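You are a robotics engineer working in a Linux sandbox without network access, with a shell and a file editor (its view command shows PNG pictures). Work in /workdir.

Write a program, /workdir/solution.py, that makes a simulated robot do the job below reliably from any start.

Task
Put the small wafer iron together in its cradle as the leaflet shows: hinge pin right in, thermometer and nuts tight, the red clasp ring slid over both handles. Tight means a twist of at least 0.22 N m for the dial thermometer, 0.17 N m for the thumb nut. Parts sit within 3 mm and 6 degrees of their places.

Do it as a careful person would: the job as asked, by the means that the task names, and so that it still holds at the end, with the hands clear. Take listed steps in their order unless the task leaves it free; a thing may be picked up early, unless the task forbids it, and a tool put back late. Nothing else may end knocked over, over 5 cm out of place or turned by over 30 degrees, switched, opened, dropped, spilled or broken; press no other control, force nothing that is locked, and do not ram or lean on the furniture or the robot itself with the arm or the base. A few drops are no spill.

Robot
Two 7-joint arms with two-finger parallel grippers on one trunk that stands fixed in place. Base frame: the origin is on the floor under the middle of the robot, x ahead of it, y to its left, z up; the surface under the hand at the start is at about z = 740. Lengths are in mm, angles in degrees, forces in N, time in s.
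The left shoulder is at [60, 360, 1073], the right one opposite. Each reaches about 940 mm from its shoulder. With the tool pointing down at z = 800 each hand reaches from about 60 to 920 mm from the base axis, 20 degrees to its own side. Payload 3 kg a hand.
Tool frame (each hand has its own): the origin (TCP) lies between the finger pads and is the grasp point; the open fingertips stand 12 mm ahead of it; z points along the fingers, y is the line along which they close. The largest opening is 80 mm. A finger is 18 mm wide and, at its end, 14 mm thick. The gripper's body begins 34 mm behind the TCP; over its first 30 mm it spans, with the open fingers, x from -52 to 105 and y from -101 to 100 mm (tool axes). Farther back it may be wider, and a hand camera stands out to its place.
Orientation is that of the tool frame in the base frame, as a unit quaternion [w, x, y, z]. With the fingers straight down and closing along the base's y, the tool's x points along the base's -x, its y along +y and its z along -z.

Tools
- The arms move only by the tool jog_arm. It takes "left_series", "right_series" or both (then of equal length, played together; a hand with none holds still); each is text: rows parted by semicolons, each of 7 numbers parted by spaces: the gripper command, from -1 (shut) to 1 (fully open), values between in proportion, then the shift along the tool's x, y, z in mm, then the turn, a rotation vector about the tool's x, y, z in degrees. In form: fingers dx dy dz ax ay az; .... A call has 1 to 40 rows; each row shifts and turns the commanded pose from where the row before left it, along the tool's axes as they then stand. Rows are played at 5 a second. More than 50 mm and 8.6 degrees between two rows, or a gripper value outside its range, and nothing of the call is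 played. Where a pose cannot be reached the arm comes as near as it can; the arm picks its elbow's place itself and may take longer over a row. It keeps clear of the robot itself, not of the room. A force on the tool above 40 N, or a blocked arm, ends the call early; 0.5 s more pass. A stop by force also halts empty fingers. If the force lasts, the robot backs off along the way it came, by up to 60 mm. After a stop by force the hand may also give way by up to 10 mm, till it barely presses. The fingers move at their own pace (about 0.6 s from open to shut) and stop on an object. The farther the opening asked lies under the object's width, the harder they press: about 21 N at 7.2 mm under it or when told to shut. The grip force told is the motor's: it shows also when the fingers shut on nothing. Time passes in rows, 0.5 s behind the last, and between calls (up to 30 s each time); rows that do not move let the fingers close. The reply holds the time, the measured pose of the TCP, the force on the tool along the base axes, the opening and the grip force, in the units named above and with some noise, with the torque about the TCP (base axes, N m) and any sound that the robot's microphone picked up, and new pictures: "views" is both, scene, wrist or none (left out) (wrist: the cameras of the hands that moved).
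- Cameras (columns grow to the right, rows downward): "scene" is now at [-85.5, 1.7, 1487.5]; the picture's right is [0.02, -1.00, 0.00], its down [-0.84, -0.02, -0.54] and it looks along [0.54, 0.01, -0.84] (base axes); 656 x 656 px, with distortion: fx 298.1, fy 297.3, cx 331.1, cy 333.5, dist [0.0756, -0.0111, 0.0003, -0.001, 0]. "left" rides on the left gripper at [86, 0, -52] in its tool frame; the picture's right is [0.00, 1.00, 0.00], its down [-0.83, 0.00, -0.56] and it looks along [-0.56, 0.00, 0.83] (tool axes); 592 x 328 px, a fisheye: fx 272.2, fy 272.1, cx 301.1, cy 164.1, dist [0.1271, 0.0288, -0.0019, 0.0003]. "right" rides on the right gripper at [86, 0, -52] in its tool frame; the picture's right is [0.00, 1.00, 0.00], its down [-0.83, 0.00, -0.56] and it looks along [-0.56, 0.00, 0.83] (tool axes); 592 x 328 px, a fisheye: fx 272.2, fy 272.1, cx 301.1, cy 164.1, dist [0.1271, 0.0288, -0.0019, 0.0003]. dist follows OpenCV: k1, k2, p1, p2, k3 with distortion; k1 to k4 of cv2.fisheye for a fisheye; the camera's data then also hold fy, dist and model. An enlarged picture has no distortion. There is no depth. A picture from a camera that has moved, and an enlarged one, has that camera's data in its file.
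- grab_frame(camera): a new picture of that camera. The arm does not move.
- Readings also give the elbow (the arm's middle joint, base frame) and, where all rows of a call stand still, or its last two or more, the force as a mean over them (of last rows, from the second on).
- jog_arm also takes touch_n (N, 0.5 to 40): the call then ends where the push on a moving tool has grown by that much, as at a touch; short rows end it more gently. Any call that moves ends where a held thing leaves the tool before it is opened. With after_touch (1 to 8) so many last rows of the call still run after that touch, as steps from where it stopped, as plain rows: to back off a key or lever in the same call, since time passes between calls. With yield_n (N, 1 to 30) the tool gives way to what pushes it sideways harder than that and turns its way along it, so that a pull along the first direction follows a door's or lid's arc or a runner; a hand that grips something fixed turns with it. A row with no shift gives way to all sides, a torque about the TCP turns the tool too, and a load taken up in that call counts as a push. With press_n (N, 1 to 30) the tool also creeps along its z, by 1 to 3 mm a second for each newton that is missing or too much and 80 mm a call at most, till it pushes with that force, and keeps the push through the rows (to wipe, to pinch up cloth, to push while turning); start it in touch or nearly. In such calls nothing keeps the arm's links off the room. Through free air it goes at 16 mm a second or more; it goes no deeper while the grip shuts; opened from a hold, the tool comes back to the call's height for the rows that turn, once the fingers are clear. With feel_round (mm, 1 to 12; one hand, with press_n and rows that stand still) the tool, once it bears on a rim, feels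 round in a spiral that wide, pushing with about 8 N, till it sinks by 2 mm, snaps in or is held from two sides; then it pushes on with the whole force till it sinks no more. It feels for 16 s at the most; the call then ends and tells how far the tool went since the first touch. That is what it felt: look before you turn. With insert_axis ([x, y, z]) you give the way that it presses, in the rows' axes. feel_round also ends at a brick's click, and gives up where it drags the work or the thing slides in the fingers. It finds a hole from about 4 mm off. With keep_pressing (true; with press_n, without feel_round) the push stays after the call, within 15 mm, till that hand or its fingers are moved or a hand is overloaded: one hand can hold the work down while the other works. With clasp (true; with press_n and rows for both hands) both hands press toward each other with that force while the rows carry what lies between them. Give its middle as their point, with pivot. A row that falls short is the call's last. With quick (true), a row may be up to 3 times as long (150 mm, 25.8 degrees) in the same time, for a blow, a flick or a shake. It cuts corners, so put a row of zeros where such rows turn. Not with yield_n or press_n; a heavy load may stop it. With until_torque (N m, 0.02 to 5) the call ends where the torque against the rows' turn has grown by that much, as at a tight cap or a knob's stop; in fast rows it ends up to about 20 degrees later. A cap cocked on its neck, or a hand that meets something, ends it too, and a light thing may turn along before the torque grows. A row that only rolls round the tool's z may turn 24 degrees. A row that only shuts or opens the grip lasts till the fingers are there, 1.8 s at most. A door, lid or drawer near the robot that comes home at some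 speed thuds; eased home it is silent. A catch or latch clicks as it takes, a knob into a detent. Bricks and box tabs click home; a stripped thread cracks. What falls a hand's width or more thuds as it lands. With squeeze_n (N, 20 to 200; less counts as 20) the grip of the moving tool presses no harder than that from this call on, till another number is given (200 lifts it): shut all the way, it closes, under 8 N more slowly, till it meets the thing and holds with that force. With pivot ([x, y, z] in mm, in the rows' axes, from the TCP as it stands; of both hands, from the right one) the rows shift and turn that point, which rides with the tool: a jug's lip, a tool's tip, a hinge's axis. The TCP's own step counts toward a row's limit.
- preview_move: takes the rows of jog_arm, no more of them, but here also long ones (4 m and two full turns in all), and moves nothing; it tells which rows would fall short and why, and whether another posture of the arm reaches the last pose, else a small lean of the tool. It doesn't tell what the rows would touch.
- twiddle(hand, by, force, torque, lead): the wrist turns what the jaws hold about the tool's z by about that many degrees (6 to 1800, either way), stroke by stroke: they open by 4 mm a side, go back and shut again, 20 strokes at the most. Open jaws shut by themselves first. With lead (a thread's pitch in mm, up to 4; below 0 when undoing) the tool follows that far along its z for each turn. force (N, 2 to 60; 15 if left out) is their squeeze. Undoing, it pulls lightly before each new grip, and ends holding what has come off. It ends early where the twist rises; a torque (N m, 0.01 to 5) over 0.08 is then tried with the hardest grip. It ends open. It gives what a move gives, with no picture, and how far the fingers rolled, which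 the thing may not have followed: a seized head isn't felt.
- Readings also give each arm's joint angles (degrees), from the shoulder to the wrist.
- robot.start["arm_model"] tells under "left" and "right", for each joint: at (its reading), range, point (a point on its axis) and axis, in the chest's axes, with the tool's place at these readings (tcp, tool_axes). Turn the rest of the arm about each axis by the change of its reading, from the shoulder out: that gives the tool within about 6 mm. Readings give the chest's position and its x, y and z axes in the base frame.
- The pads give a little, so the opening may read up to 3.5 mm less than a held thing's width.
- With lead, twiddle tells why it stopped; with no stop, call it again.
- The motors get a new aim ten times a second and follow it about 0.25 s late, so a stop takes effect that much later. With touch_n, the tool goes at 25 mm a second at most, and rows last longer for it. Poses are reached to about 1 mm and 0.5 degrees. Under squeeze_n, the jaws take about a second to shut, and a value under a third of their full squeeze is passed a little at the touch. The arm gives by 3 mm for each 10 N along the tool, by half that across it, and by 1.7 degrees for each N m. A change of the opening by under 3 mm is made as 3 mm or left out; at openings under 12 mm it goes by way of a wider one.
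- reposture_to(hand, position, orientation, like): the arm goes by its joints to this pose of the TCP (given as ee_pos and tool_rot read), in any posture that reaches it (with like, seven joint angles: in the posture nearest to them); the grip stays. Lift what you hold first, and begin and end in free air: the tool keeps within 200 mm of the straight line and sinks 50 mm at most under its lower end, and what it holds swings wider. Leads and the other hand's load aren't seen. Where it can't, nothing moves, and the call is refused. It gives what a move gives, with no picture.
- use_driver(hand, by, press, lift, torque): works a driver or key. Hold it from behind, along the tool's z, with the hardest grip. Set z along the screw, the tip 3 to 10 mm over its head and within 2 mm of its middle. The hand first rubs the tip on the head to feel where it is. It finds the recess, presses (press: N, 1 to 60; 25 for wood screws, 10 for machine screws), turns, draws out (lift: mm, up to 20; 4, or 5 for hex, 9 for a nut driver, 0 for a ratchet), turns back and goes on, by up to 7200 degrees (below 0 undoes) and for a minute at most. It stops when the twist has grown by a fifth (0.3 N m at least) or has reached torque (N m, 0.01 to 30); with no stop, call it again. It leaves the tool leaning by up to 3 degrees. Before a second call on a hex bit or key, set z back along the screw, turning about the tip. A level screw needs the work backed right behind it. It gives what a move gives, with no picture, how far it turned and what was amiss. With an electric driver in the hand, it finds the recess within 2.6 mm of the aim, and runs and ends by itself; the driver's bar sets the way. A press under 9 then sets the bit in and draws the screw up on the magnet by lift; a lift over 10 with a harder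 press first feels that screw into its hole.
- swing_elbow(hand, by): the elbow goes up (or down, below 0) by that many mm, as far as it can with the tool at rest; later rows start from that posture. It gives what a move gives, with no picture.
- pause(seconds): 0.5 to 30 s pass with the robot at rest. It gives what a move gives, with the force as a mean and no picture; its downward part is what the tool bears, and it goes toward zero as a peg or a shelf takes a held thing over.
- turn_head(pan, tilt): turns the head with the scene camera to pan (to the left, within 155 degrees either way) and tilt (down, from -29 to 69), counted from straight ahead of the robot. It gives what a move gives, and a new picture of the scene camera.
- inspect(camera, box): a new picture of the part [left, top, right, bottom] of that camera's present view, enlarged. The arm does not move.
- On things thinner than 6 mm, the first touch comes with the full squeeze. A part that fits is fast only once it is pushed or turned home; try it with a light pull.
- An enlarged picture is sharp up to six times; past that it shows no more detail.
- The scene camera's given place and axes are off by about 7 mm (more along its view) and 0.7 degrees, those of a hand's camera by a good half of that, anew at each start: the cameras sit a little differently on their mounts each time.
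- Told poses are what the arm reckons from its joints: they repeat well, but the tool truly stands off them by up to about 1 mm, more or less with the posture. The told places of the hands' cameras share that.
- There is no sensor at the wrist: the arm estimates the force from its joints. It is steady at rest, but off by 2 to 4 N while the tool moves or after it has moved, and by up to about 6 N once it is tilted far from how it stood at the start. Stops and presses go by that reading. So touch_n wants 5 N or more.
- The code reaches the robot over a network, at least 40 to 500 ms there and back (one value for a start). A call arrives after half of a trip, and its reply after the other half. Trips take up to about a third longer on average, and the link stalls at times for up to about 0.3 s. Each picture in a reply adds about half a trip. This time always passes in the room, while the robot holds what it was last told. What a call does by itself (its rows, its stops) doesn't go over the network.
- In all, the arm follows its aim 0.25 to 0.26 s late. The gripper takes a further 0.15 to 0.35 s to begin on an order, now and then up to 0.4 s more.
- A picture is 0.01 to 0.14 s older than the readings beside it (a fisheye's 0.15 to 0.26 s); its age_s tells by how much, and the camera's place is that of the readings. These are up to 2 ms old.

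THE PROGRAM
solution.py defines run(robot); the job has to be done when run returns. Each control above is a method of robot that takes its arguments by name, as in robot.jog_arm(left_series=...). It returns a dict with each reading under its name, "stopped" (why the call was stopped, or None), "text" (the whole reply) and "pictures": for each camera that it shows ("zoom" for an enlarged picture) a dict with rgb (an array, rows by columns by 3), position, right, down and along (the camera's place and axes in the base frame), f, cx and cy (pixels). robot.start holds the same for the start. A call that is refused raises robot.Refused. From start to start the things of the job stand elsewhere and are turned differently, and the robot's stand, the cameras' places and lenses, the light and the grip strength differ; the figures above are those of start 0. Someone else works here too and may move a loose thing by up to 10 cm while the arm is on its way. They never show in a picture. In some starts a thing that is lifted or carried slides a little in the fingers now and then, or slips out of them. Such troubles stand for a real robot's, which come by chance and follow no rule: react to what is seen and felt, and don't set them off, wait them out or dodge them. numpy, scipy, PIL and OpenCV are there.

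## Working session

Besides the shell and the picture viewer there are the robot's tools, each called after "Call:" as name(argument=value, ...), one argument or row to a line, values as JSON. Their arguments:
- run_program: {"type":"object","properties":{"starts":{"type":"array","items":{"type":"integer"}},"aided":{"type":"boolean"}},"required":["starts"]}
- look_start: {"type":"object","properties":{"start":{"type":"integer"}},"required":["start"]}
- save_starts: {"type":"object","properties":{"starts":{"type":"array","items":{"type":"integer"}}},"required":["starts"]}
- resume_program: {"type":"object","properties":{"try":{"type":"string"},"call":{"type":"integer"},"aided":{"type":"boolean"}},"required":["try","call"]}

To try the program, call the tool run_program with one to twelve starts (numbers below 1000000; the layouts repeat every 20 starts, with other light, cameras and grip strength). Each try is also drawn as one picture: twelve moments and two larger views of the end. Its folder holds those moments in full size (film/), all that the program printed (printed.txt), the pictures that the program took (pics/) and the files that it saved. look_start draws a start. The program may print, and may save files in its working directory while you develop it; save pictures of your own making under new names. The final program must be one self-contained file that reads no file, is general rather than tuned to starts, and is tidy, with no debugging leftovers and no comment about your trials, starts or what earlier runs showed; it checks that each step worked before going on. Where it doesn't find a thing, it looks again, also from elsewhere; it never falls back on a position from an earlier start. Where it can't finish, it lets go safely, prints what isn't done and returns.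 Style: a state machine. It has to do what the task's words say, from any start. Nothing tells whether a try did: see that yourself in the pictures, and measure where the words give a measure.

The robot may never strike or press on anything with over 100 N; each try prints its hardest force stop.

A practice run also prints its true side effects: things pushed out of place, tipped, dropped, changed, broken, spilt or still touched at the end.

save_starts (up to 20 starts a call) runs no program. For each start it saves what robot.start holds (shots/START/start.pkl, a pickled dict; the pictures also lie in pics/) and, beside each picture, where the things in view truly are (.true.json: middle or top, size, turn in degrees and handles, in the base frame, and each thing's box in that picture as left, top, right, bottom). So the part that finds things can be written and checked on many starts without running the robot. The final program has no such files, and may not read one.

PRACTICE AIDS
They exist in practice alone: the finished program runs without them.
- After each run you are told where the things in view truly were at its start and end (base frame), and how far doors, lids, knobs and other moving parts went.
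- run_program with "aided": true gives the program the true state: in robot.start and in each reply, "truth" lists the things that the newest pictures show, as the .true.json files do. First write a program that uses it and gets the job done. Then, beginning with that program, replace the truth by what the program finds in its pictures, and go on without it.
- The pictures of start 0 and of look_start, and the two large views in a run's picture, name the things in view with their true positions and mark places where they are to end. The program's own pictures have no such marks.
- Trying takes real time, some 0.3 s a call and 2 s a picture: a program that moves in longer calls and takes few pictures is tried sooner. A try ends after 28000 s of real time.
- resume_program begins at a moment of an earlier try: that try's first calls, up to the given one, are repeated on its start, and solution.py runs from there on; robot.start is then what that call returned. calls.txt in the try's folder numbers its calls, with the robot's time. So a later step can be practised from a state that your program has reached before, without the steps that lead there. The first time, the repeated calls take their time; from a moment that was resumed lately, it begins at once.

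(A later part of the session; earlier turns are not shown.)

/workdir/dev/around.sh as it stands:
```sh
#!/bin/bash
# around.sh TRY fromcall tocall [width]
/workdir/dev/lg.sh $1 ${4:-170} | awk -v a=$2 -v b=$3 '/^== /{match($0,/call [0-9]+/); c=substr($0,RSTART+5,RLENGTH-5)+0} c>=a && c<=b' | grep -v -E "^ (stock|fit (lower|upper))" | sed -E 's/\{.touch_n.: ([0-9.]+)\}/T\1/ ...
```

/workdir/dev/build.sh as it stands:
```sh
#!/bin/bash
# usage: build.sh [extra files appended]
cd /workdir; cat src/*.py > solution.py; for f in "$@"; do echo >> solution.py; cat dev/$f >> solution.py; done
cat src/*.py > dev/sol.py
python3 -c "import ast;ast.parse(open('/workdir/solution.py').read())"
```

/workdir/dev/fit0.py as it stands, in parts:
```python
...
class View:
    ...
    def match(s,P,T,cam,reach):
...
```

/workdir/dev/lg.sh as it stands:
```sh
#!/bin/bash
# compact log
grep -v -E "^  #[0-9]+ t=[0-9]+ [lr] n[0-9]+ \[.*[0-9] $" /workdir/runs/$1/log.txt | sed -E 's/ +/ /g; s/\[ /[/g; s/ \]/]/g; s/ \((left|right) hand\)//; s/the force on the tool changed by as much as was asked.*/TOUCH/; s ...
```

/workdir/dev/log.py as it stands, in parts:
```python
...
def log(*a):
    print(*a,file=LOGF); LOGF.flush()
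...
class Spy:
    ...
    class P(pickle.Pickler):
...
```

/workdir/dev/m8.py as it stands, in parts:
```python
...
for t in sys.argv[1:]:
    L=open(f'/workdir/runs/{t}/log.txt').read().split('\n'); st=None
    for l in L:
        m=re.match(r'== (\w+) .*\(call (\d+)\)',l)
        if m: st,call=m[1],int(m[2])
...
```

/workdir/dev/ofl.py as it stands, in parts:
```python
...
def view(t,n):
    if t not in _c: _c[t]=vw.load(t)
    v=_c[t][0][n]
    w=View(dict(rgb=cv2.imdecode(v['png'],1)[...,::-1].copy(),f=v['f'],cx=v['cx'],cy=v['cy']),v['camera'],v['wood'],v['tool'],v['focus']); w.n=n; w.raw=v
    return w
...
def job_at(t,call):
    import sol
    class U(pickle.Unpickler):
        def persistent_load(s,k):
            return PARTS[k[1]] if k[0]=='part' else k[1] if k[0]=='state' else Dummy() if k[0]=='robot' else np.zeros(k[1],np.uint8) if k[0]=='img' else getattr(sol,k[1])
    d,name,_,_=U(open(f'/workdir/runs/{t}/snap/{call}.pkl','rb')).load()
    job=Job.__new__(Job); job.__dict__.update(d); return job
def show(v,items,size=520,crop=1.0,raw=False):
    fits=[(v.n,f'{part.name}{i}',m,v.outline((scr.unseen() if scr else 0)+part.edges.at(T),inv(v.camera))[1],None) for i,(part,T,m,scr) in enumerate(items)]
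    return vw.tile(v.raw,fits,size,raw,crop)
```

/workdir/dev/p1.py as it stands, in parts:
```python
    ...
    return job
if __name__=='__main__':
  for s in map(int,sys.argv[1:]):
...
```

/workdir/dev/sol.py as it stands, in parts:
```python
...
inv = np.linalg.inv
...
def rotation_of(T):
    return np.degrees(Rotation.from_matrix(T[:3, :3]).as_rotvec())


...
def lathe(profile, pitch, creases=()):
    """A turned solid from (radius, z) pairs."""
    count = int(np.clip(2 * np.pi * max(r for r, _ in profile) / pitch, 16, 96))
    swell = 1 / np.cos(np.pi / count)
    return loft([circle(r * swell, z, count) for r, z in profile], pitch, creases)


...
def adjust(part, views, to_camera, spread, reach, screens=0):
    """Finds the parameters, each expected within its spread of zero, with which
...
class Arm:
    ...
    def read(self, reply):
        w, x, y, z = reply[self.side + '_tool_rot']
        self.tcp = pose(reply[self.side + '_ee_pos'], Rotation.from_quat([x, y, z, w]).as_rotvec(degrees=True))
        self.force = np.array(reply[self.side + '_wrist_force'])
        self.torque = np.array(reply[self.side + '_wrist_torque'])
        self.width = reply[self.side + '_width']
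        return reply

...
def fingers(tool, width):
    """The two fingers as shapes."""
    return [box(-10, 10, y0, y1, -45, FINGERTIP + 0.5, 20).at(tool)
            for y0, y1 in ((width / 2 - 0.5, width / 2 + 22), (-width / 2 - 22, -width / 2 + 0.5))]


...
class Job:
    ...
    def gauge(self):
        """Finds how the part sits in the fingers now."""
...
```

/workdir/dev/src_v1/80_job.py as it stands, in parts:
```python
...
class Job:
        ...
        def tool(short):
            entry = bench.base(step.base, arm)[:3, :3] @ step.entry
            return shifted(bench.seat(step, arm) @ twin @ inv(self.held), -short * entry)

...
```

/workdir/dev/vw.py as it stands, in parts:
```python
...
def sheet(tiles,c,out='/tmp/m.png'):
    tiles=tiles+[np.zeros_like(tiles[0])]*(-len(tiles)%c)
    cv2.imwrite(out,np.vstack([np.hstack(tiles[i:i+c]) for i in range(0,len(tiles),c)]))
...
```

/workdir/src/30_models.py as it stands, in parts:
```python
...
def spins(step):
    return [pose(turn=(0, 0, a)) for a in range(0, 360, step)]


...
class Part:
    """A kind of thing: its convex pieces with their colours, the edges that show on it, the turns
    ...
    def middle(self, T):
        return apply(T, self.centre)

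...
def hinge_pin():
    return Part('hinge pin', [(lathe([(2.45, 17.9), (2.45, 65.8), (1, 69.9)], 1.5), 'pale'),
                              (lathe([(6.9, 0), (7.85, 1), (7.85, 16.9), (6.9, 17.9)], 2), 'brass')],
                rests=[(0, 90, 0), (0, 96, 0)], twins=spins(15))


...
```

View /tmp/m.png

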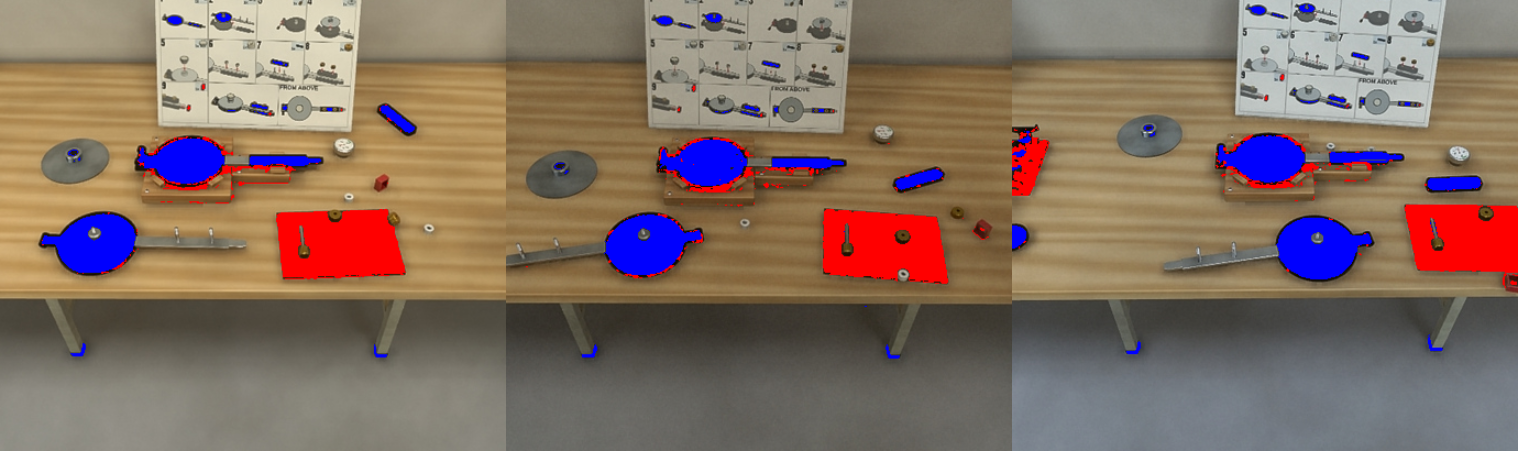

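```bash
cd /workdir; dev/lg.sh 029_start41 330 | grep -E "stock|^==|!!" | head -24; dev/around.sh 029_start41 140 180 150; echo; dev/around.sh 029_start42 66 101 170
```

```text
== find_iron (call 0)
== calibrate (call 5)
== survey (call 28)
 stock 14 1.6s parts board(419,-324 0.52) upper plate(407,177 0.48) heat cover(609,190 0.69) handle grip(602,-399 0.59) hinge pin(410,-260 0.70) thermometer(754,-281 0.66) thumb nut(447,-324 0.74) spacer(426,-106 0.78) spacer(675,-169 0.56)
 stock 15 1.2s upper plate(407,177 0.48) parts board(420,-324 0.69) heat cover(609,190 0.69) handle grip(602,-399 0.72) hinge pin(410,-260 0.70) thermometer(754,-281 0.66) clasp ring(456,-507 0.38) thumb nut(483,-405 0.75) thumb nut(447,-324 0.74) spacer(426,-106 0.78) spacer(675,-169 0.56)
 stock 16 1.2s parts board(420,-324 0.69) handle grip(602,-399 0.72) hinge pin(410,-260 0.70) thermometer(754,-281 0.66) clasp ring(456,-507 0.38) thumb nut(483,-405 0.75) thumb nut(447,-324 0.74) upper plate(407,177 0.67) heat cover(609,190 0.80) spacer(426,-106 0.78) spacer(675,-169 0.56)
== choose (call 31)
== measure upper plate (call 31)
 stock 17 0.8s parts board(420,-324 0.69) handle grip(602,-399 0.72) hinge pin(410,-260 0.70) clasp ring(456,-507 0.38) thumb nut(483,-405 0.75) thumb nut(447,-324 0.74) upper plate(407,177 0.62) heat cover(609,192 0.55) thermometer(754,-281 0.66) spacer(426,-106 0.78) spacer(675,-169 0.56)
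== grasp upper plate (call 37)
== carry upper plate (call 43)
== push upper plate (call 50)
== check upper plate (call 53)
== choose upper plate (call 54)
== measure hinge pin (call 54)
 stock 24 1.0s clasp ring(456,-507 0.38) parts board(420,-324 0.46) heat cover(609,192 0.55) handle grip(602,-399 0.70) hinge pin(411,-259 0.64) thermometer(756,-280 0.48) thumb nut(451,-326 0.65) thumb nut(488,-408 0.61) spacer(675,-169 0.56) spacer(423,-110 0.41)
== grasp hinge pin (call 60)
== carry hinge pin (call 66)
== push hinge pin (call 70)
== check hinge pin (call 75)
== choose hinge pin (call 76)
== measure heat cover (call 76)
 stock 31 0.1s clasp ring(456,-507 0.38) parts board(420,-324 0.46) handle grip(602,-399 0.70) thermometer(756,-280 0.48) thumb nut(451,-326 0.65) thumb nut(488,-408 0.61) spacer(675,-169 0.56) spacer(423,-110 0.41) heat cover(609,190 0.61)
== grasp heat cover (call 82)
== carry spacer @142
 gauge spacer [51] [0.2 0. 0.5] [0. -0.4 0.] 0.9
 track upper plate [52] [0. -0.05 -0.1] [0.03 0. -0.02] 0.88 0.2s
== push spacer @146
 #147 t=418 l n36 T7.0 [599.4 -168.3 802.6] err [0.55 -0.26 10.3] [-0. -0.2 0.4] F [0.4 1.6 1.7] w 15.8 22.1 TOUCH
== check spacer @149
 track upper plate [53] [0.21 -0.08 -0.1] [0.03 0. -0.] 0.92 0.2s
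 best spacer [53] [599.4 -168.1 794.5] z [0. 0.01 1.] 0.77 of [0.76 0.76 0.34] [1.7 0.4]
== choose spacer @150
 plan spacer 2.9s None
== measure spacer @151
 plan spacer 4.9s None
 best spacer [55, 56] [677.9 -169.2 744.5] z [-0.02 -0.02 1.] 0.77 of [0.76 0.76 0.57] 
!! trouble no hand can take the spacer
== recover spacer @157
== search spacer @159
== choose spacer @161
 plan spacer 3.0s None
== measure spacer @161
 plan spacer 5.0s None
 best spacer [59, 60] [677.6 -169.2 745.7] z [-0.01 -0.01 1.] 0.81 of [0.81 0.8 0.48] 
!! trouble no hand can take the spacer
== recover spacer @167
== search spacer @169
== choose spacer @171
 plan spacer 3.1s None
== measure spacer @171
 best spacer [63, 64] [685.8 -173.5 734.4] z [-0.41 0.42 0.81] 0.33 of [0.32 0.32 0.3] 
!! trouble the spacer is not where it was
== recover spacer @177
== search spacer @179

== grasp hinge pin @71
 fit hinge pin [32] [-0.27 -0.18 -0.01 -0. 0. 0.] 0.81
 #75 t=157 l n14 T8 [352.4 -293.6 763.3] err [1.02 -0.14 -0.62] [0.3 0.2 -0.3] F [1.3 1.8 2.2] w 28.6 0.1 
== carry hinge pin @77
 gauge hinge pin [33] [0. 0.3 0.5] [0. 0.5 -0.4] 0.62
 track lower half [34] [0.58 -1.14 -0.01] [-0.02 0.02 1.38] 0.57 0.1s
== push hinge pin @82
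 #84 t=181 l n45 T14 [559.3 121.7 790.1] err [-5.94 1.26 -0.04] [0.3 0.3 -0.4] F [-4.6 3.8 0.] w 14.5 43.9 TOUCH
== check hinge pin @86
 track lower half [35] [-0.41 -1.42 -0.01] [-0. 0. 0.38] 0.39 0.1s
 best hinge pin [35] [588. 119.8 784.1] z [1. 0.04 0.] 0.57 of [0.31 0.31 0.28] [-4.1 2.1]
 plan hinge pin 1.0s None
!! trouble the hinge pin does not go home
== recover hinge pin @87
== search hinge pin @89
== choose hinge pin @95
 plan hinge pin 0.8s None
== measure hinge pin @95
 best hinge pin [40, 41] [570.8 73. 744.8] z [0.31 -0.94 -0.13] 0.34 of [0.26] 
!! trouble the hinge pin is not where it was
== recover hinge pin @101
```

```bash
cd /workdir; dev/around.sh 029_start45 60 99 190; echo; dev/around.sh 029_start51 88 117 190; grep -n "track lower" runs/029_start*/log.txt | sed -E 's/ +/ /g' | cut -c1-130 | head -40
```

```text
== grasp hinge pin @60
 fit hinge pin [27] [-0.61 -0.17 -0.03 0. 0. -0.] 0.79
 #64 t=149 l n13 T8 [472.6 -159.2 762.9] err [-0.41 0.2 -0.12] [0. 0.2 0.2] F [0. -0.1 -0.7] w 28.6 0.0 
== carry hinge pin @66
 gauge hinge pin [28] [0.9 -0.6 1.7] [-0. 5.2 0.5] 0.69
 track lower half [29] [0.63 0.67 0.04] [0. 0. -0.39] 0.56 0.1s
== push hinge pin @75
 #76 t=171 l n45 T14 [606.3 174. 788.5] err [-60.99 0.61 -1.37] [-0.1 0.5 -0.1] F [-2. 0.1 0.2] w 14.6 39.6 TOUCH
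 #77 t=173 l n41 T20 [607.4 172.5 787.5] err [-59.89 -0.89 -2.37] [-0.4 0.7 -0.3] F [-1.3 0.6 -0.2] w 14.6 40.2 TOUCH
 #78 t=181 l n5 {'press_n': 12, 'feel_round': 2.5, 'insert_axis': [-0.9957756882357829, -0.008563872165997152, 0.09141902871983365]} [657.5 182.3 794.2] err [50.09 8.49 4.33] [-0.3 0.4 0.6] 
 #79 t=183 l n7 T14 [657.5 182.3 794.3] err [-9.86 0.07 0.1] [-0. 0. 0.] F [-1.4 1.7 0.] w 14.6 39.7 TOUCH
== check hinge pin @81
 track lower half [30] [2.28 -0.17 -0.01] [0. 0. 0.41] 0.62 0.1s
 best hinge pin [30] [689.2 170.2 785.3] z [1. -0. 0.01] 0.3 of [0.21 0.21 0.2] [-0.7 0.7]
 track lower half [31] [0.35 -0. -0.02] [0. -0. -0.23] 0.49 0.2s
 best hinge pin [31] [688. 170. 784.6] z [1. 0.01 -0.] 0.18 of [0.17 0.16 0.16] [1.1 0.3]
 track lower half [32] [-0.22 -0.06 -0.05] [-0.01 0.01 -0.01] 0.49 0.1s
 best hinge pin [32] [686.3 169.7 783.8] z [1. -0. -0.02] 0.36 of [0.34 0.32 0.3] [2.5 0.9]
!! trouble the hinge pin is not in its place
== recover hinge pin @88
== search hinge pin @90
== choose hinge pin @92
 plan hinge pin 0.6s None
== measure hinge pin @92
 plan hinge pin 0.6s None
 best hinge pin [36, 37] [672.9 199.7 749.6] z [0.95 0.32 0.06] 0.77 of [0.75] 
!! trouble no hand can take the hinge pin
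== recover hinge pin @98

== grasp hinge pin @93
 fit hinge pin [37] [-1.19 -0.91 -0.06 -0. 0. 0.] 0.67
 #97 t=209 r n14 T8 [499.2 -367.5 763.9] err [0. -0.48 0.01] [0.1 0.1 0.1] F [-0.9 3.4 0.2] w 30.6 0.1 
== carry hinge pin @99
 gauge hinge pin [38] [3.1 0.3 6.7] [0. 8.3 0.3] 0.65
 track lower half [39] [1.93 0.17 -0.] [-0.01 0. 0.59] 0.68 0.1s
== push hinge pin @106
 #107 t=233 r n45 T14 [703.6 72.2 795.3] err [-10.5 1.1 2.01] [-0.1 0.2 -0.1] F [-3.6 1.8 3.6] w 14.8 22.9 TOUCH
== check hinge pin @109
 track lower half [40] [2.39 -0.05 0.03] [0.01 -0.01 0.06] 0.59 0.1s
 best hinge pin [40] [736.7 70. 784.] z [1. 0.02 0.] 0.29 of [0.28 0.28 0.28] [1.7 0.8]
 track lower half [41] [-0.47 0.39 0.01] [0. 0. -0.62] 0.62 0.1s
 best hinge pin [41] [718. 69.4 783.6] z [1. 0.01 -0.] 0.23 of [0.22 0.22 0.21] [20.8 0.5]
 track lower half [42] [0.01 -0.3 -0.06] [-0.01 0. -0.03] 0.56 0.1s
 best hinge pin [42] [723.3 69.7 784.8] z [1. -0. 0.02] 0.32 of [0.29 0.29 0.29] [15.6 1.]
!! trouble the hinge pin is not in its place
== recover hinge pin @116
runs/029_start40/log.txt:45: track lower half [22] [ 0.78 -0.32 -0.04] [-0.01 0. -0.11] 0.88 0.1s
runs/029_start40/log.txt:55: track lower half [23] [ 0.12 0.34 -0.14] [-0.04 -0. 0.36] 0.71 0.1s
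runs/029_start40/log.txt:77: track lower half [29] [-1. 0.97 0.06] [ 0. 0.01 -0.2 ] 0.61 0.1s
runs/029_start40/log.txt:88: track lower half [30] [ 1.75 -0.15 -0.01] [ 0. 0. -0.86] 0.73 0.1s
runs/029_start40/log.txt:185: track lower half [50] [-3.49 -2.12 -0.05] [-0.01 0. 0.17] 0.49 0.2s
runs/029_start40/log.txt:363: track lower half [84] [ 2.14 -0.32 0. ] [-0. 0.01 0.72] 0.5 0.1s
runs/029_start41/log.txt:45: track lower half [22] [ 1.05 0.06 -0.4 ] [-0. -0.02 -0.13] 0.78 0.1s
runs/029_start41/log.txt:55: track lower half [23] [-0.55 0.1 -0.08] [-0.02 -0.01 0.09] 0.57 0.1s
runs/029_start41/log.txt:77: track lower half [29] [-0.31 0.78 -0.02] [-0.02 0.01 -0.33] 0.55 0.1s
runs/029_start41/log.txt:86: track lower half [30] [ 2.15 -0.22 -0. ] [0. 0. 0.71] 0.61 0.2s
runs/029_start41/log.txt:168: track lower half [46] [-2.21 -1.06 0.02] [ 0. -0. -0.33] 0.53 0.2s
runs/029_start42/log.txt:45: track lower half [22] [ 0.23 0.41 -0.27] [ 0.01 -0.01 -0.03] 0.76 0.1s
runs/029_start42/log.txt:53: track lower half [23] [-0.42 0.27 -0.1 ] [-0.01 -0. -0.07] 0.65 0.2s
runs/029_start42/log.txt:94: track lower half [34] [ 0.58 -1.14 -0.01] [-0.02 0.02 1.38] 0.57 0.1s
runs/029_start42/log.txt:103: track lower half [35] [-0.41 -1.42 -0.01] [-0. 0. 0.38] 0.39 0.1s
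runs/029_start43/log.txt:45: track lower half [22] [ 0.59 -0.71 -0.03] [ 0.01 0.01 -0.09] 0.78 0.1s
runs/029_start43/log.txt:54: track lower half [23] [ 1.05 0.37 -0.02] [-0.01 0. -0.5 ] 0.5 0.1s
runs/029_start43/log.txt:76: track lower half [29] [-0.98 0.02 0.01] [-0.01 0.01 -0.22] 0.7 0.1s
runs/029_start43/log.txt:86: track lower half [30] [ 2.27 -0.23 0. ] [0. 0. 0.39] 0.63 0.1s
runs/029_start43/log.txt:166: track lower half [45] [-2.27 -0.27 0.01] [ 0. -0. 0.26] 0.42 0.1s
runs/029_start43/log.txt:311: track lower half [75] [ 0.15 -0.02 -0.02] [-0.01 0. -0.04] 0.55 0.1s
runs/029_start43/log.txt:356: track lower half [83] [-0.64 -0.01 -0.03] [-0.01 0. -0.43] 0.56 0.2s
runs/029_start43/log.txt:365: track lower half [84] [0.26 3.08 0.09] [-0.02 -0. 0.32] 0.67 0.2s
runs/029_start43/log.txt:374: track lower half [85] [-1.95 -0.86 0.02] [-0.01 0. 0.21] 0.6 0.1s
runs/029_start43/log.txt:413: track lower half [93] [ 2.4 -1.17 -0.04] [-0.01 0. 0.12] 0.49 0.2s
runs/029_start43/log.txt:428: track lower half [95] [ 2.98 -0.64 -0.01] [0.01 0. 0.19] 0.6 0.2s
runs/029_start45/log.txt:45: track lower half [22] [-0.17 1.06 0.16] [0. 0.01 0.01] 0.76 0.1s
runs/029_start45/log.txt:56: track lower half [23] [-0.64 -0.06 -0.1 ] [-0.02 -0. -0.08] 0.64 0.1s
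runs/029_start45/log.txt:78: track lower half [29] [0.63 0.67 0.04] [ 0. 0. -0.39] 0.56 0.1s
runs/029_start45/log.txt:94: track lower half [30] [ 2.28 -0.17 -0.01] [0. 0. 0.41] 0.62 0.1s
runs/029_start45/log.txt:98: track lower half [31] [ 0.35 -0. -0.02] [ 0. -0. -0.23] 0.49 0.2s
runs/029_start45/log.txt:102: track lower half [32] [-0.22 -0.06 -0.05] [-0.01 0.01 -0.01] 0.49 0.1s
runs/029_start48/log.txt:76: track lower half [29] [ 0.58 -0.12 0.09] [ 0. 0. -0.17] 0.83 0.1s
runs/029_start48/log.txt:87: track lower half [30] [-0.38 -0.17 -0.14] [-0.01 -0. -0.01] 0.66 0.1s
runs/029_start48/log.txt:109: track lower half [36] [-0.62 0.39 -0.01] [-0.01 0.01 0.01] 0.72 0.1s
runs/029_start48/log.txt:120: track lower half [37] [ 3.99 -0.16 0.01] [0.01 0. 0.48] 0.61 0.1s
runs/029_start48/log.txt:221: track lower half [58] [-3.57 0.13 0.01] [-0. -0.01 -0.37] 0.65 0.1s
runs/029_start48/log.txt:368: track lower half [88] [ 0.32 -1.18 0.01] [-0. -0. -0.1] 0.68 0.1s
runs/029_start48/log.txt:413: track lower half [97] [0.05 1.11 0.02] [ 0.01 -0. 0.19] 0.72 0.2s
runs/029_start48/log.txt:422: track lower half [98] [0.97 1.07 0.06] [-0.03 -0. -0.63] 0.6 0.2s
```

```bash
cd /workdir; python3 dev/vw.py 029_start45 28 29 30 029_start51 38 39 40 029_start42 33 34 35 -c 3 -s 480
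```

```text
(no output)
```

View /tmp/m.png

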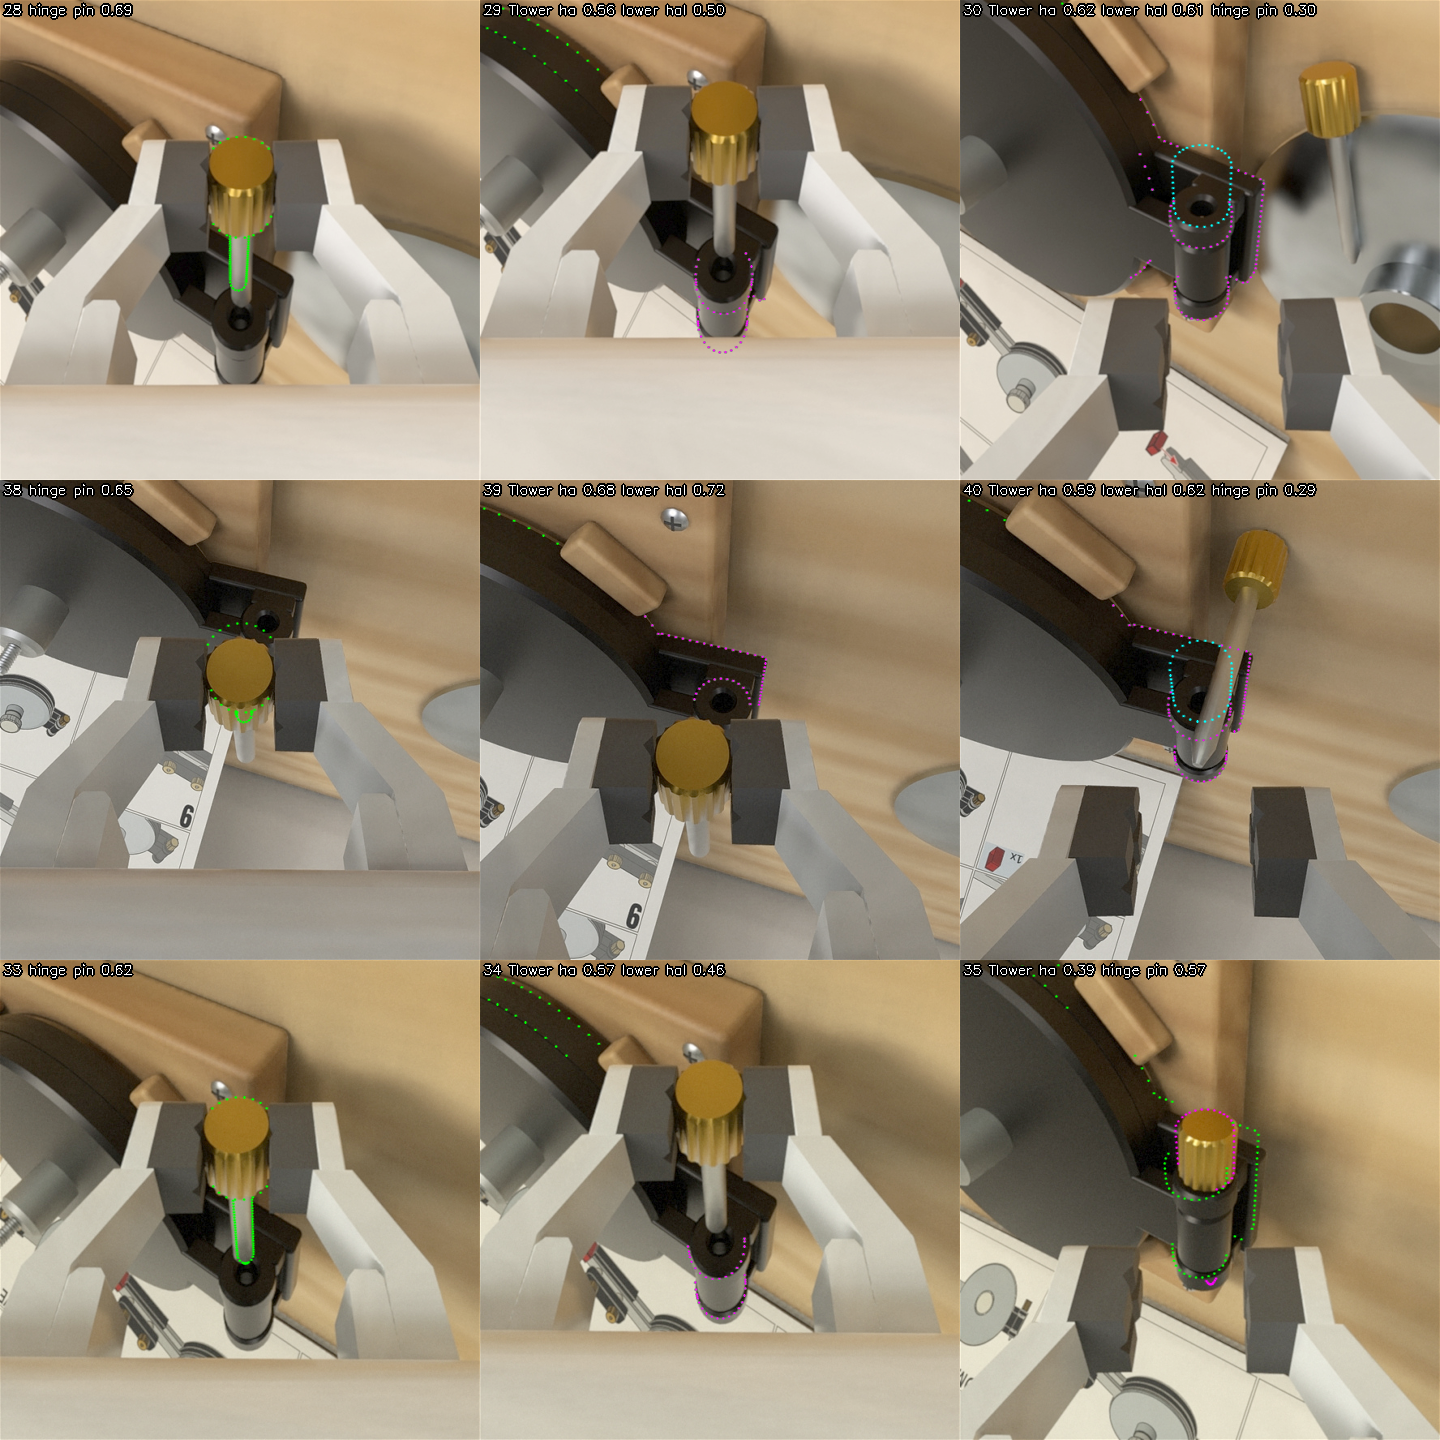

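```bash
cd /workdir/dev; cat > m10.py <<'EOF'
from ofl import *
import re,sol,glob,os
def cases(name,runs):
    for t in runs:
        L=open(f'/workdir/runs/{t}/log.txt').read().split('\n'); st=None
        for l in L:
            m=re.match(r'== (\w+) .*\(call (\d+)\)',l)
            if m: st,call=m[1],int(m[2])
            m=re.match(r'\s+(?:fit|gauge) (.*) \[(\d+)\] (.*)',l)
            if m and st=='carry':
                st=None
                if m[1]==name or name is None:
                    job=job_at(t,call)
                    if job.held is not None: yield t,view(t,int(m[2])),job
RUNS=[os.path.basename(p) for p in sorted(glob.glob('/workdir/runs/026*')+glob.glob('/workdir/runs/029*')+glob.glob('/workdir/runs/03*'))]
if __name__=='__main__':
    tiles=[]
    for t,v,job in cases(sys.argv[1],RUNS):
        arm=job.arm; arm.tcp=v.tool; arm.look=lambda *a:v; h=job.held; P=job.step.part; A=[]
        def adj(*a):
            r=adjust(*a); A.append(round(r[1],2)); return r
        sol.adjust=adj
        try: job.gauge(); r=''
        except Trouble as e: r='TROUBLE'
        print(t[-2:],v.n,(P.middle(job.held)-P.middle(h)).round(1),rotation_of(job.held@inv(h)).round(1),r,A[:2],max(A),A.index(max(A)))
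        tiles.append(show(v,[(P,v.tool@job.held,max(A),sum(fingers(v.tool,arm.width)))],size=int(sys.argv[2]),crop=float(sys.argv[3])))
    vw.sheet(tiles[:20],5)
EOF
cd ..; python3 - <<'EOF'
def sub(f,a,b):
    s=open(f).read(); assert s.count(a)==1,(f,a,s.count(a)); open(f,'w').write(s.replace(a,b))
sub('src/30_models.py','''    return Part('hinge pin', [(lathe([(2.45, 17.9), (2.45, 65.8), (1, 69.9)], 1.5), 'pale'),
                              (lathe([(6.9, 0), (7.85, 1), (7.85, 16.9), (6.9, 17.9)], 2), 'brass')],
                rests=[(0, 90, 0), (0, 96, 0)], twins=spins(15))
''','''    shaft, point = lathe([(2.45, 17.9), (2.45, 65.8)], 4), lathe([(2.45, 65.8), (1, 69.9)], 0.4)
    head = lathe([(6.9, 0), (7.85, 1), (7.85, 16.9), (6.9, 17.9)], 2, creases=[0])
    return Part('hinge pin', [(shaft + point, 'pale'), (head, 'brass')], rests=[(0, 90, 0), (0, 96, 0)],
                twins=spins(15))
''')
EOF
dev/build.sh; cd dev; python3 m10.py "hinge pin" 330 0.6
```

```text
22 28 [0.1 0.  0.4] [-0.  0.  0.]  [0.77, 0.77] 0.77 0
23 28 [ 0.1 -0.6  0.7] [-0.   0.2  0.2]  [0.7, 0.75] 0.75 1
24 36 [ 0.2 -0.   0.8] [0.  0.6 0.1]  [0.71, 0.68] 0.71 0
25 34 [1.3 0.3 5.2] [ 0.   8.7 -0.3]  [0.6, 0.44] 0.81 4
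40 28 [-0.   0.6  0.7] [ 0.  -0.  -0.5]  [0.83, 0.81] 0.84 3
41 28 [-0.1  0.   0.8] [0.  0.6 0.6]  [0.73, 0.73] 0.75 7
42 33 [ 1.  -0.2 -0.2] [ 0.   0.7 -0.1]  [0.64, 0.65] 0.67 3
43 28 [ 0.1 -0.6  0.7] [0.  0.5 0.4]  [0.79, 0.55] 0.79 0
45 28 [-0.1 -0.3  0.3] [0.  0.5 0.2]  [0.68, 0.7] 0.7 1
48 35 [ 1.  -0.1 -0.5] [-0.   0.2  0.2]  [0.71, 0.71] 0.74 5
49 28 [-0.  -0.1  0.6] [ 0.   0.2 -0.2]  [0.72, 0.75] 0.75 1
50 28 [ 0.  -0.5  0.5] [0.  0.1 0.6]  [0.71, 0.79] 0.79 1
51 38 [0.  0.4 0.1] [-0.  -0.3 -0.5]  [0.69, 0.69] 0.69 0
```

View /tmp/m.png

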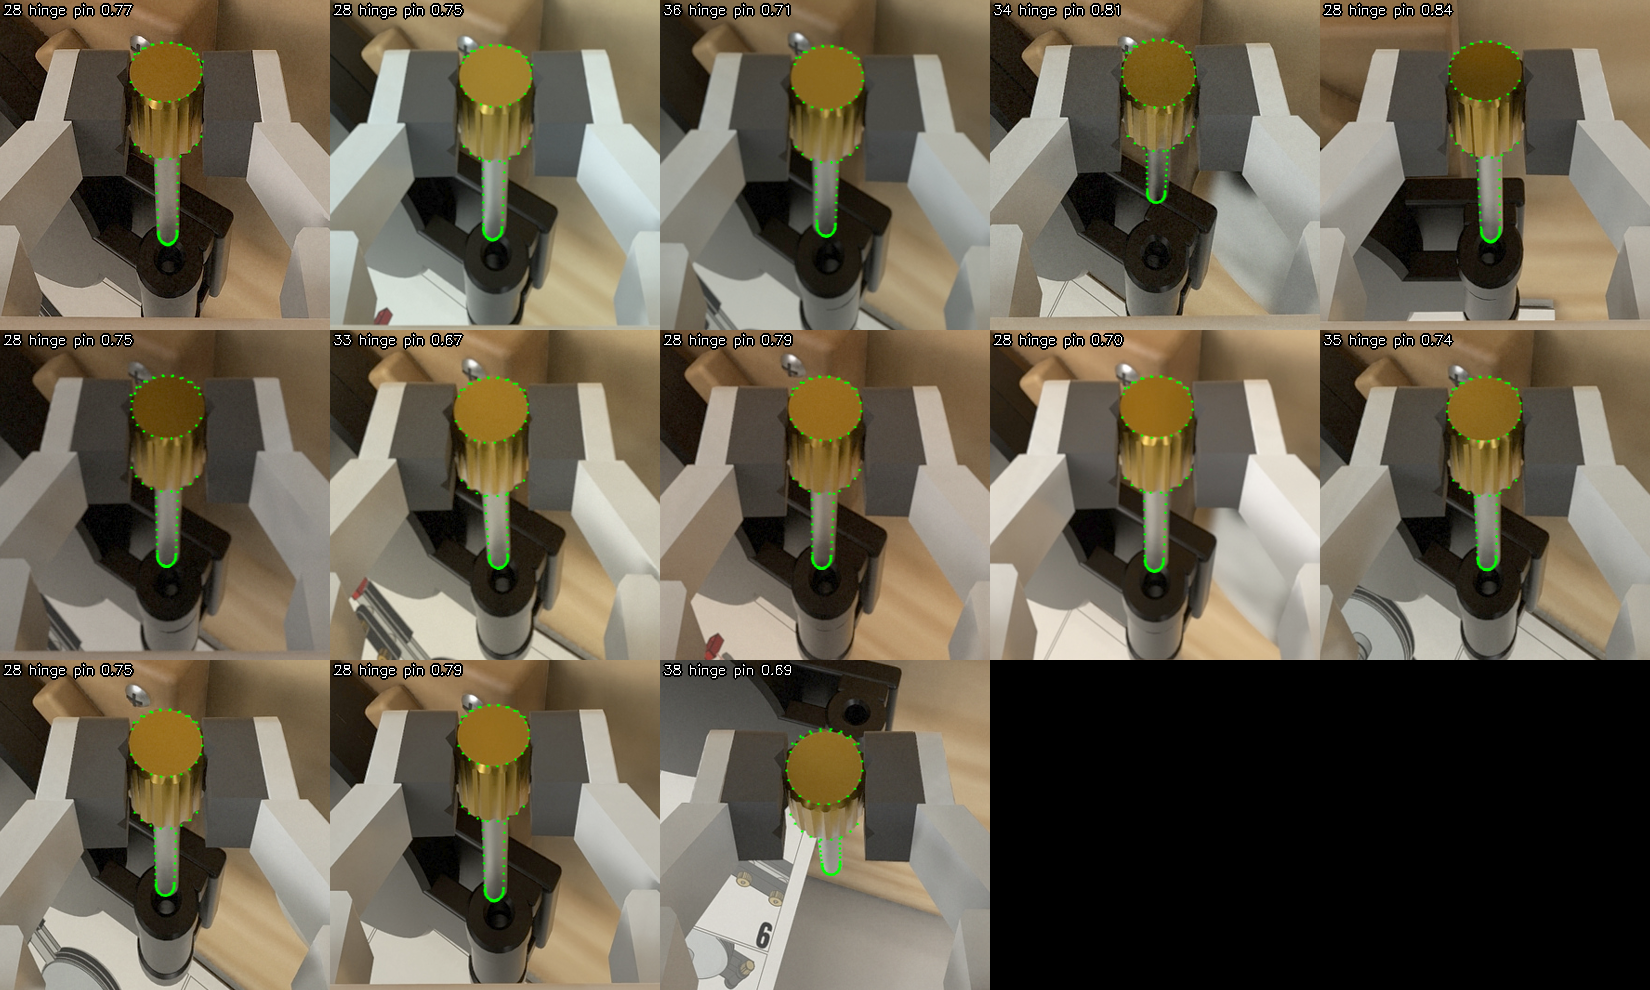

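```bash
cd /workdir; dev/around.sh 029_start49 100 126 220; echo; dev/around.sh 029_start50 270 287 260;  grep "out of reach" runs/029_start50/log.txt | head -2 | cut -c1-450; echo; dev/around.sh 029_start40 225 330 170 | grep -v "plan "
```

```text
== grasp thermometer @105
 fit thermometer [41] [-0.54 -0.64 -0.05 -0. -0. 0.] 0.64
 #109 t=215 r n13 T8 [734.5 -159.4 763.1] err [0.58 0.88 -0.52] [-0.3 -0.2 0.4] F [-0.3 -1.9 2.6] w 57.0 0.2 
== carry thermometer @111
 gauge thermometer [42] [-0. 0.3 0.7] [-0.1 -0. 0.1] 0.69
 track upper plate [43] [0.71 -2.27 0.22] [-0.03 -0.01 0.36] 0.59 0.2s
== push thermometer @115
 #116 t=229 r n18 T7.0 [644.7 173.3 837.] err [-0.02 -0.05 13.51] [-0.1 -0.2 0.4] F [-0.1 -0.8 4.3] w 42.7 43.1 TOUCH
== tighten thermometer @116
 #119 t=302 twiddle {'hand': 'right', 'by': 1800, 'lead': 1.0, 'torque': 0.28600000000000003} | fingers rolled: 1040.0 | strokes: 7
 #120 t=354 twiddle {'hand': 'right', 'by': 764, 'lead': 1.0, 'torque': 0.28600000000000003} | fingers rolled: 405.0 | strokes: 5 | stopped: the twist at the wrist rose to the torque asked for
== check thermometer @122
 track upper plate [44] [-0.98 0.53 0.25] [0.05 -0.01 1.71] 0.58 0.2s
 best thermometer [44] [643.4 174.4 823.3] z [-0.01 0. 1.] 0.77 of [0.7 0.55 0.45] [0.7 0.5]
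== choose thermometer @123
== review hinge pin @123
!! trouble the right arm has no free way
== recover hinge pin @123

== choose clasp ring @278
 plan clasp ring 0.5s right 9.6 open 37.6 take [398. -305. 758.] yaw 176 sw [-0. 45.] put [690. -179. 789.] yaw 90 sw [0. -45.]
== measure clasp ring @278
 plan clasp ring 0.4s right 9.6 open 37.6 take [398. -305. 758.] yaw 176 sw [0. 45.] put [690. -179. 789.] yaw 90 sw [0. -45.]
 best clasp ring [89, 90] [409.1 -305.5 746.3] z [-0. -0.01 1.] 0.94 of [0.94 0.94 0.94] 
== grasp clasp ring @284
 #285 t=1094 r n31 [375.8 -302.8 999.4] err [9.59 -0.58 209.79] [3.2 9.3 -28.2] F [0.7 2.7 -1.8] w 38.0 0.0 right hand out of reach, approached as far as the arm can: row 21 (row 21: joint 4 at its end (1 is at the shoulder); short by 2.0 mm and 7.0 degrees)
!! trouble the right arm did not get through: out of reach
== recover clasp ring @285
  #285 t=1094 r n31 [ 375.8 -302.8  999.4] err [  9.59  -0.58 209.79] [  3.2   9.3 -28.2] F [ 0.7  2.7 -1.8] T [-0.25  0.08 -0.15] w 38.0 0.0 right hand out of reach, approached as far as the arm can: row 21 (row 21: joint 4 at its end (1 is at the shoulder); short by 2.0 mm and 7.0 degrees)
!! trouble the right arm did not get through: out of reach

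== push thumb nut @228
 #229 t=583 r n20 T7.0 [600. -69.4 839.9] err [-0.41 0.01 22.51] [-0.2 0.1 0.2] F [0.4 0.6 0.6] w 21.8 27.4 TOUCH
 #230 t=586 r n16 T20 [600. -68.5 830.6] err [-0.41 0.91 13.21] [-0. -0.2 -0.1] F [-2.2 1.3 3.3] w 21.8 27.4 TOUCH
== tighten thumb nut @230
 #231 t=648 twiddle {'hand': 'right', 'by': 1693, 'lead': 1.0, 'torque': 0.22100000000000003} | fingers rolled: 1080.0 | strokes: 7
 #232 t=696 twiddle {'hand': 'right', 'by': 613, 'lead': 1.0, 'torque': 0.22100000000000003} | fingers rolled: 613.0 | strokes: 5
 #233 t=704 twiddle {'hand': 'right', 'by': 72, 'lead': 1.0, 'torque': 0.1955} | fingers rolled: 72.0 | strokes: 2
 #234 t=717 twiddle {'hand': 'right', 'by': 72, 'lead': 1.0, 'torque': 0.1751} | fingers rolled: 72.0 | strokes: 2
== check thumb nut @236
 track upper plate [78] [-0.95 -0.1 0.13] [-0.06 -0. -0.87] 0.68 0.2s
 best thumb nut [78] [596.7 -69.1 819.2] z [-0.03 0. 1.] 0.84 of [0.8 0.73 0.26] [1.7 0.5]
== grasp thumb nut @237
 fit thumb nut [79] [-1.27 -0.82 0.01 0. -0. -0.] 0.9
 #241 t=731 r n13 T8 [595.9 -69.7 829.3] err [0.49 0.2 1.01] [0.3 0. -0.3] F [-0.1 0.4 1.1] w 34.8 0.2 
== push thumb nut @242
 #243 t=733 r n8 T7.0 [596.4 -69.7 829.2] err [0.99 0.2 11.6] [0.3 0. -0.3] F [-0.5 -0.2 1.] w 21.8 26.7 TOUCH
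== tighten thumb nut @243
 #244 t=817 twiddle {'hand': 'right', 'by': 1117, 'lead': 1.0, 'torque': 0.22100000000000003} | fingers rolled: 1002.0 | strokes: 9 | stopped: the twist at the wrist rose
== check thumb nut @246
 track upper plate [80] [-2.3 -0.2 0.04] [-0.02 0.02 -0.7] 0.67 0.2s
 best thumb nut [80] [595.4 -68.6 814.3] z [-0.02 0. 1.] 0.6 of [0.57 0.3 0.3] [-3.2 2.4]
== grasp thumb nut @247
 fit thumb nut [81] [-0.26 -0.02 0.02 0. -0. -0.] 0.66
 #251 t=827 r n14 T8 [595.5 -69.2 825.1] err [0.37 -0.54 -0.33] [0.2 0.2 0.] F [0.5 0.2 1.2] w 34.8 0.1 
== carry thumb nut @253
 gauge thumb nut [82] [1.6 0.5 -0.3] [0.2 6.3 -0.1] 0.75
 track upper plate [83] [-5.31 -0.98 -0.] [0.01 -0. -1.61] 0.29 0.2s
!! trouble the seat of the thumb nut is not in sight
== recover thumb nut @256
== set_down thumb nut @258
 #260 t=841 r n19 T6 [595.2 -71.4 828.9] err [0.07 -2.74 6.47] [0.1 -0.1 -0.1] F [0. -0.2 -2.7] w 21.6 27.2 TOUCH
== choose thumb nut @262
== review hinge pin @262
== check hinge pin @263
 track lower half [84] [2.14 -0.32 0.] [-0. 0.01 0.72] 0.5 0.1s
 best hinge pin [84] [584.7 168.1 784.4] z [1. -0. 0.] 0.89 of [0.89 0.84 0.44] [0.9 0.5]
== choose hinge pin @265
== measure thumb nut @266
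 best thumb nut [86, 87] [594.4 -71.3 817.9] z [0. -0.01 1.] 0.88 of [0.88 0.88 0.88] 
== grasp thumb nut @272
 fit thumb nut [88] [-0.01 -0.81 0.01 0. 0. -0.] 0.93
 #276 t=884 r n13 T8 [595.2 -72.6 827.6] err [0.8 -0.52 0.57] [0.1 0.1 -0.1] F [0.7 -0.6 0.5] w 36.8 0.1 
== set_down thumb nut @278
 #279 t=888 r n15 [505.2 -38.5 862.9] err [73.34 -31.34 82.23] [0.2 -0.1 19.8] F [-1.1 0.5 1.3] w 0.0 20.8 the held thing left the tool
!! trouble the right arm did not get through: the held thing left the tool
== recover thumb nut @279
== search thumb nut @283
!! trouble the thumb nut is lost
== recover thumb nut @289
== survey thumb nut @291
== choose thumb nut @300
== measure thumb nut @300
 best thumb nut [98, 99] [457.3 -249.4 753.7] z [-0.01 0.01 1.] 0.93 of [0.93 0.93 0.93] 
== grasp thumb nut @306
 fit thumb nut [100] [0.09 0.54 0.01 -0. 0. 0.] 0.95
 #310 t=950 l n14 T8 [457.5 -249.3 763.3] err [0.14 -0.48 0.19] [-0.2 0. 0.] F [0.6 -0.3 -0.2] w 35.4 0.1 
== carry thumb nut @312
 gauge thumb nut [101] [0.2 -0.3 0.5] [-0. -0.2 -0.] 0.99
 track upper plate [102] [-6.72 -1.08 0.1] [-0.03 -0.01 -2.03] 0.46 0.2s
== push thumb nut @318
 #319 t=964 l n20 T7.0 [582.1 -72. 843.7] err [0.53 -0.89 26.49] [-0.2 0.3 0.] F [0.8 -1.1 0.5] w 22.2 27.5 TOUCH
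 #320 t=967 l n18 T20 [582.9 -71.5 839.9] err [1.33 -0.39 22.69] [-0.5 -0.2 0.] F [2.1 0.2 0.9] w 22.2 26.5 TOUCH
 #321 t=984 l n5 {'press_n': 12, 'feel_round': 2.5, 'insert_axis': [-0.0029870704855478915, 0.0003682733099082166, 0.9999954708820852]} [585.4 -71.5 836.] err [3.83 -0.39
 #322 t=985 l n13 T7.0 [585. -71.1 836.3] err [-0.4 0.4 19.1] [-0. -0.2 -0.5] F [5. 0.6 1.2] w 22.2 26.7 TOUCH
== tighten thumb nut @322
 #323 t=1047 twiddle {'hand': 'left', 'by': 1800, 'lead': 1.0, 'torque': 0.22100000000000003} | fingers rolled: 1070.0 | strokes: 7
 #324 t=1107 twiddle {'hand': 'left', 'by': 1800, 'lead': 1.0, 'torque': 0.22100000000000003} | fingers rolled: 900.0 | strokes: 6
 #325 t=1166 twiddle {'hand': 'left', 'by': 1800, 'lead': 1.0, 'torque': 0.22100000000000003} | fingers rolled: 900.0 | strokes: 6
 #326 t=1226 twiddle {'hand': 'left', 'by': 944, 'lead': 1.0, 'torque': 0.22100000000000003} | fingers rolled: 900.0 | strokes: 6
 #327 t=1239 twiddle {'hand': 'left', 'by': 44, 'lead': 1.0, 'torque': 0.22100000000000003} | fingers rolled: 44.0 | strokes: 1
 #328 t=1259 twiddle {'hand': 'left', 'by': 72, 'lead': 1.0, 'torque': 0.1955} | fingers rolled: 72.0 | strokes: 2
 #329 t=1273 twiddle {'hand': 'left', 'by': 72, 'lead': 1.0, 'torque': 0.1751} | fingers rolled: 72.0 | strokes: 2
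```

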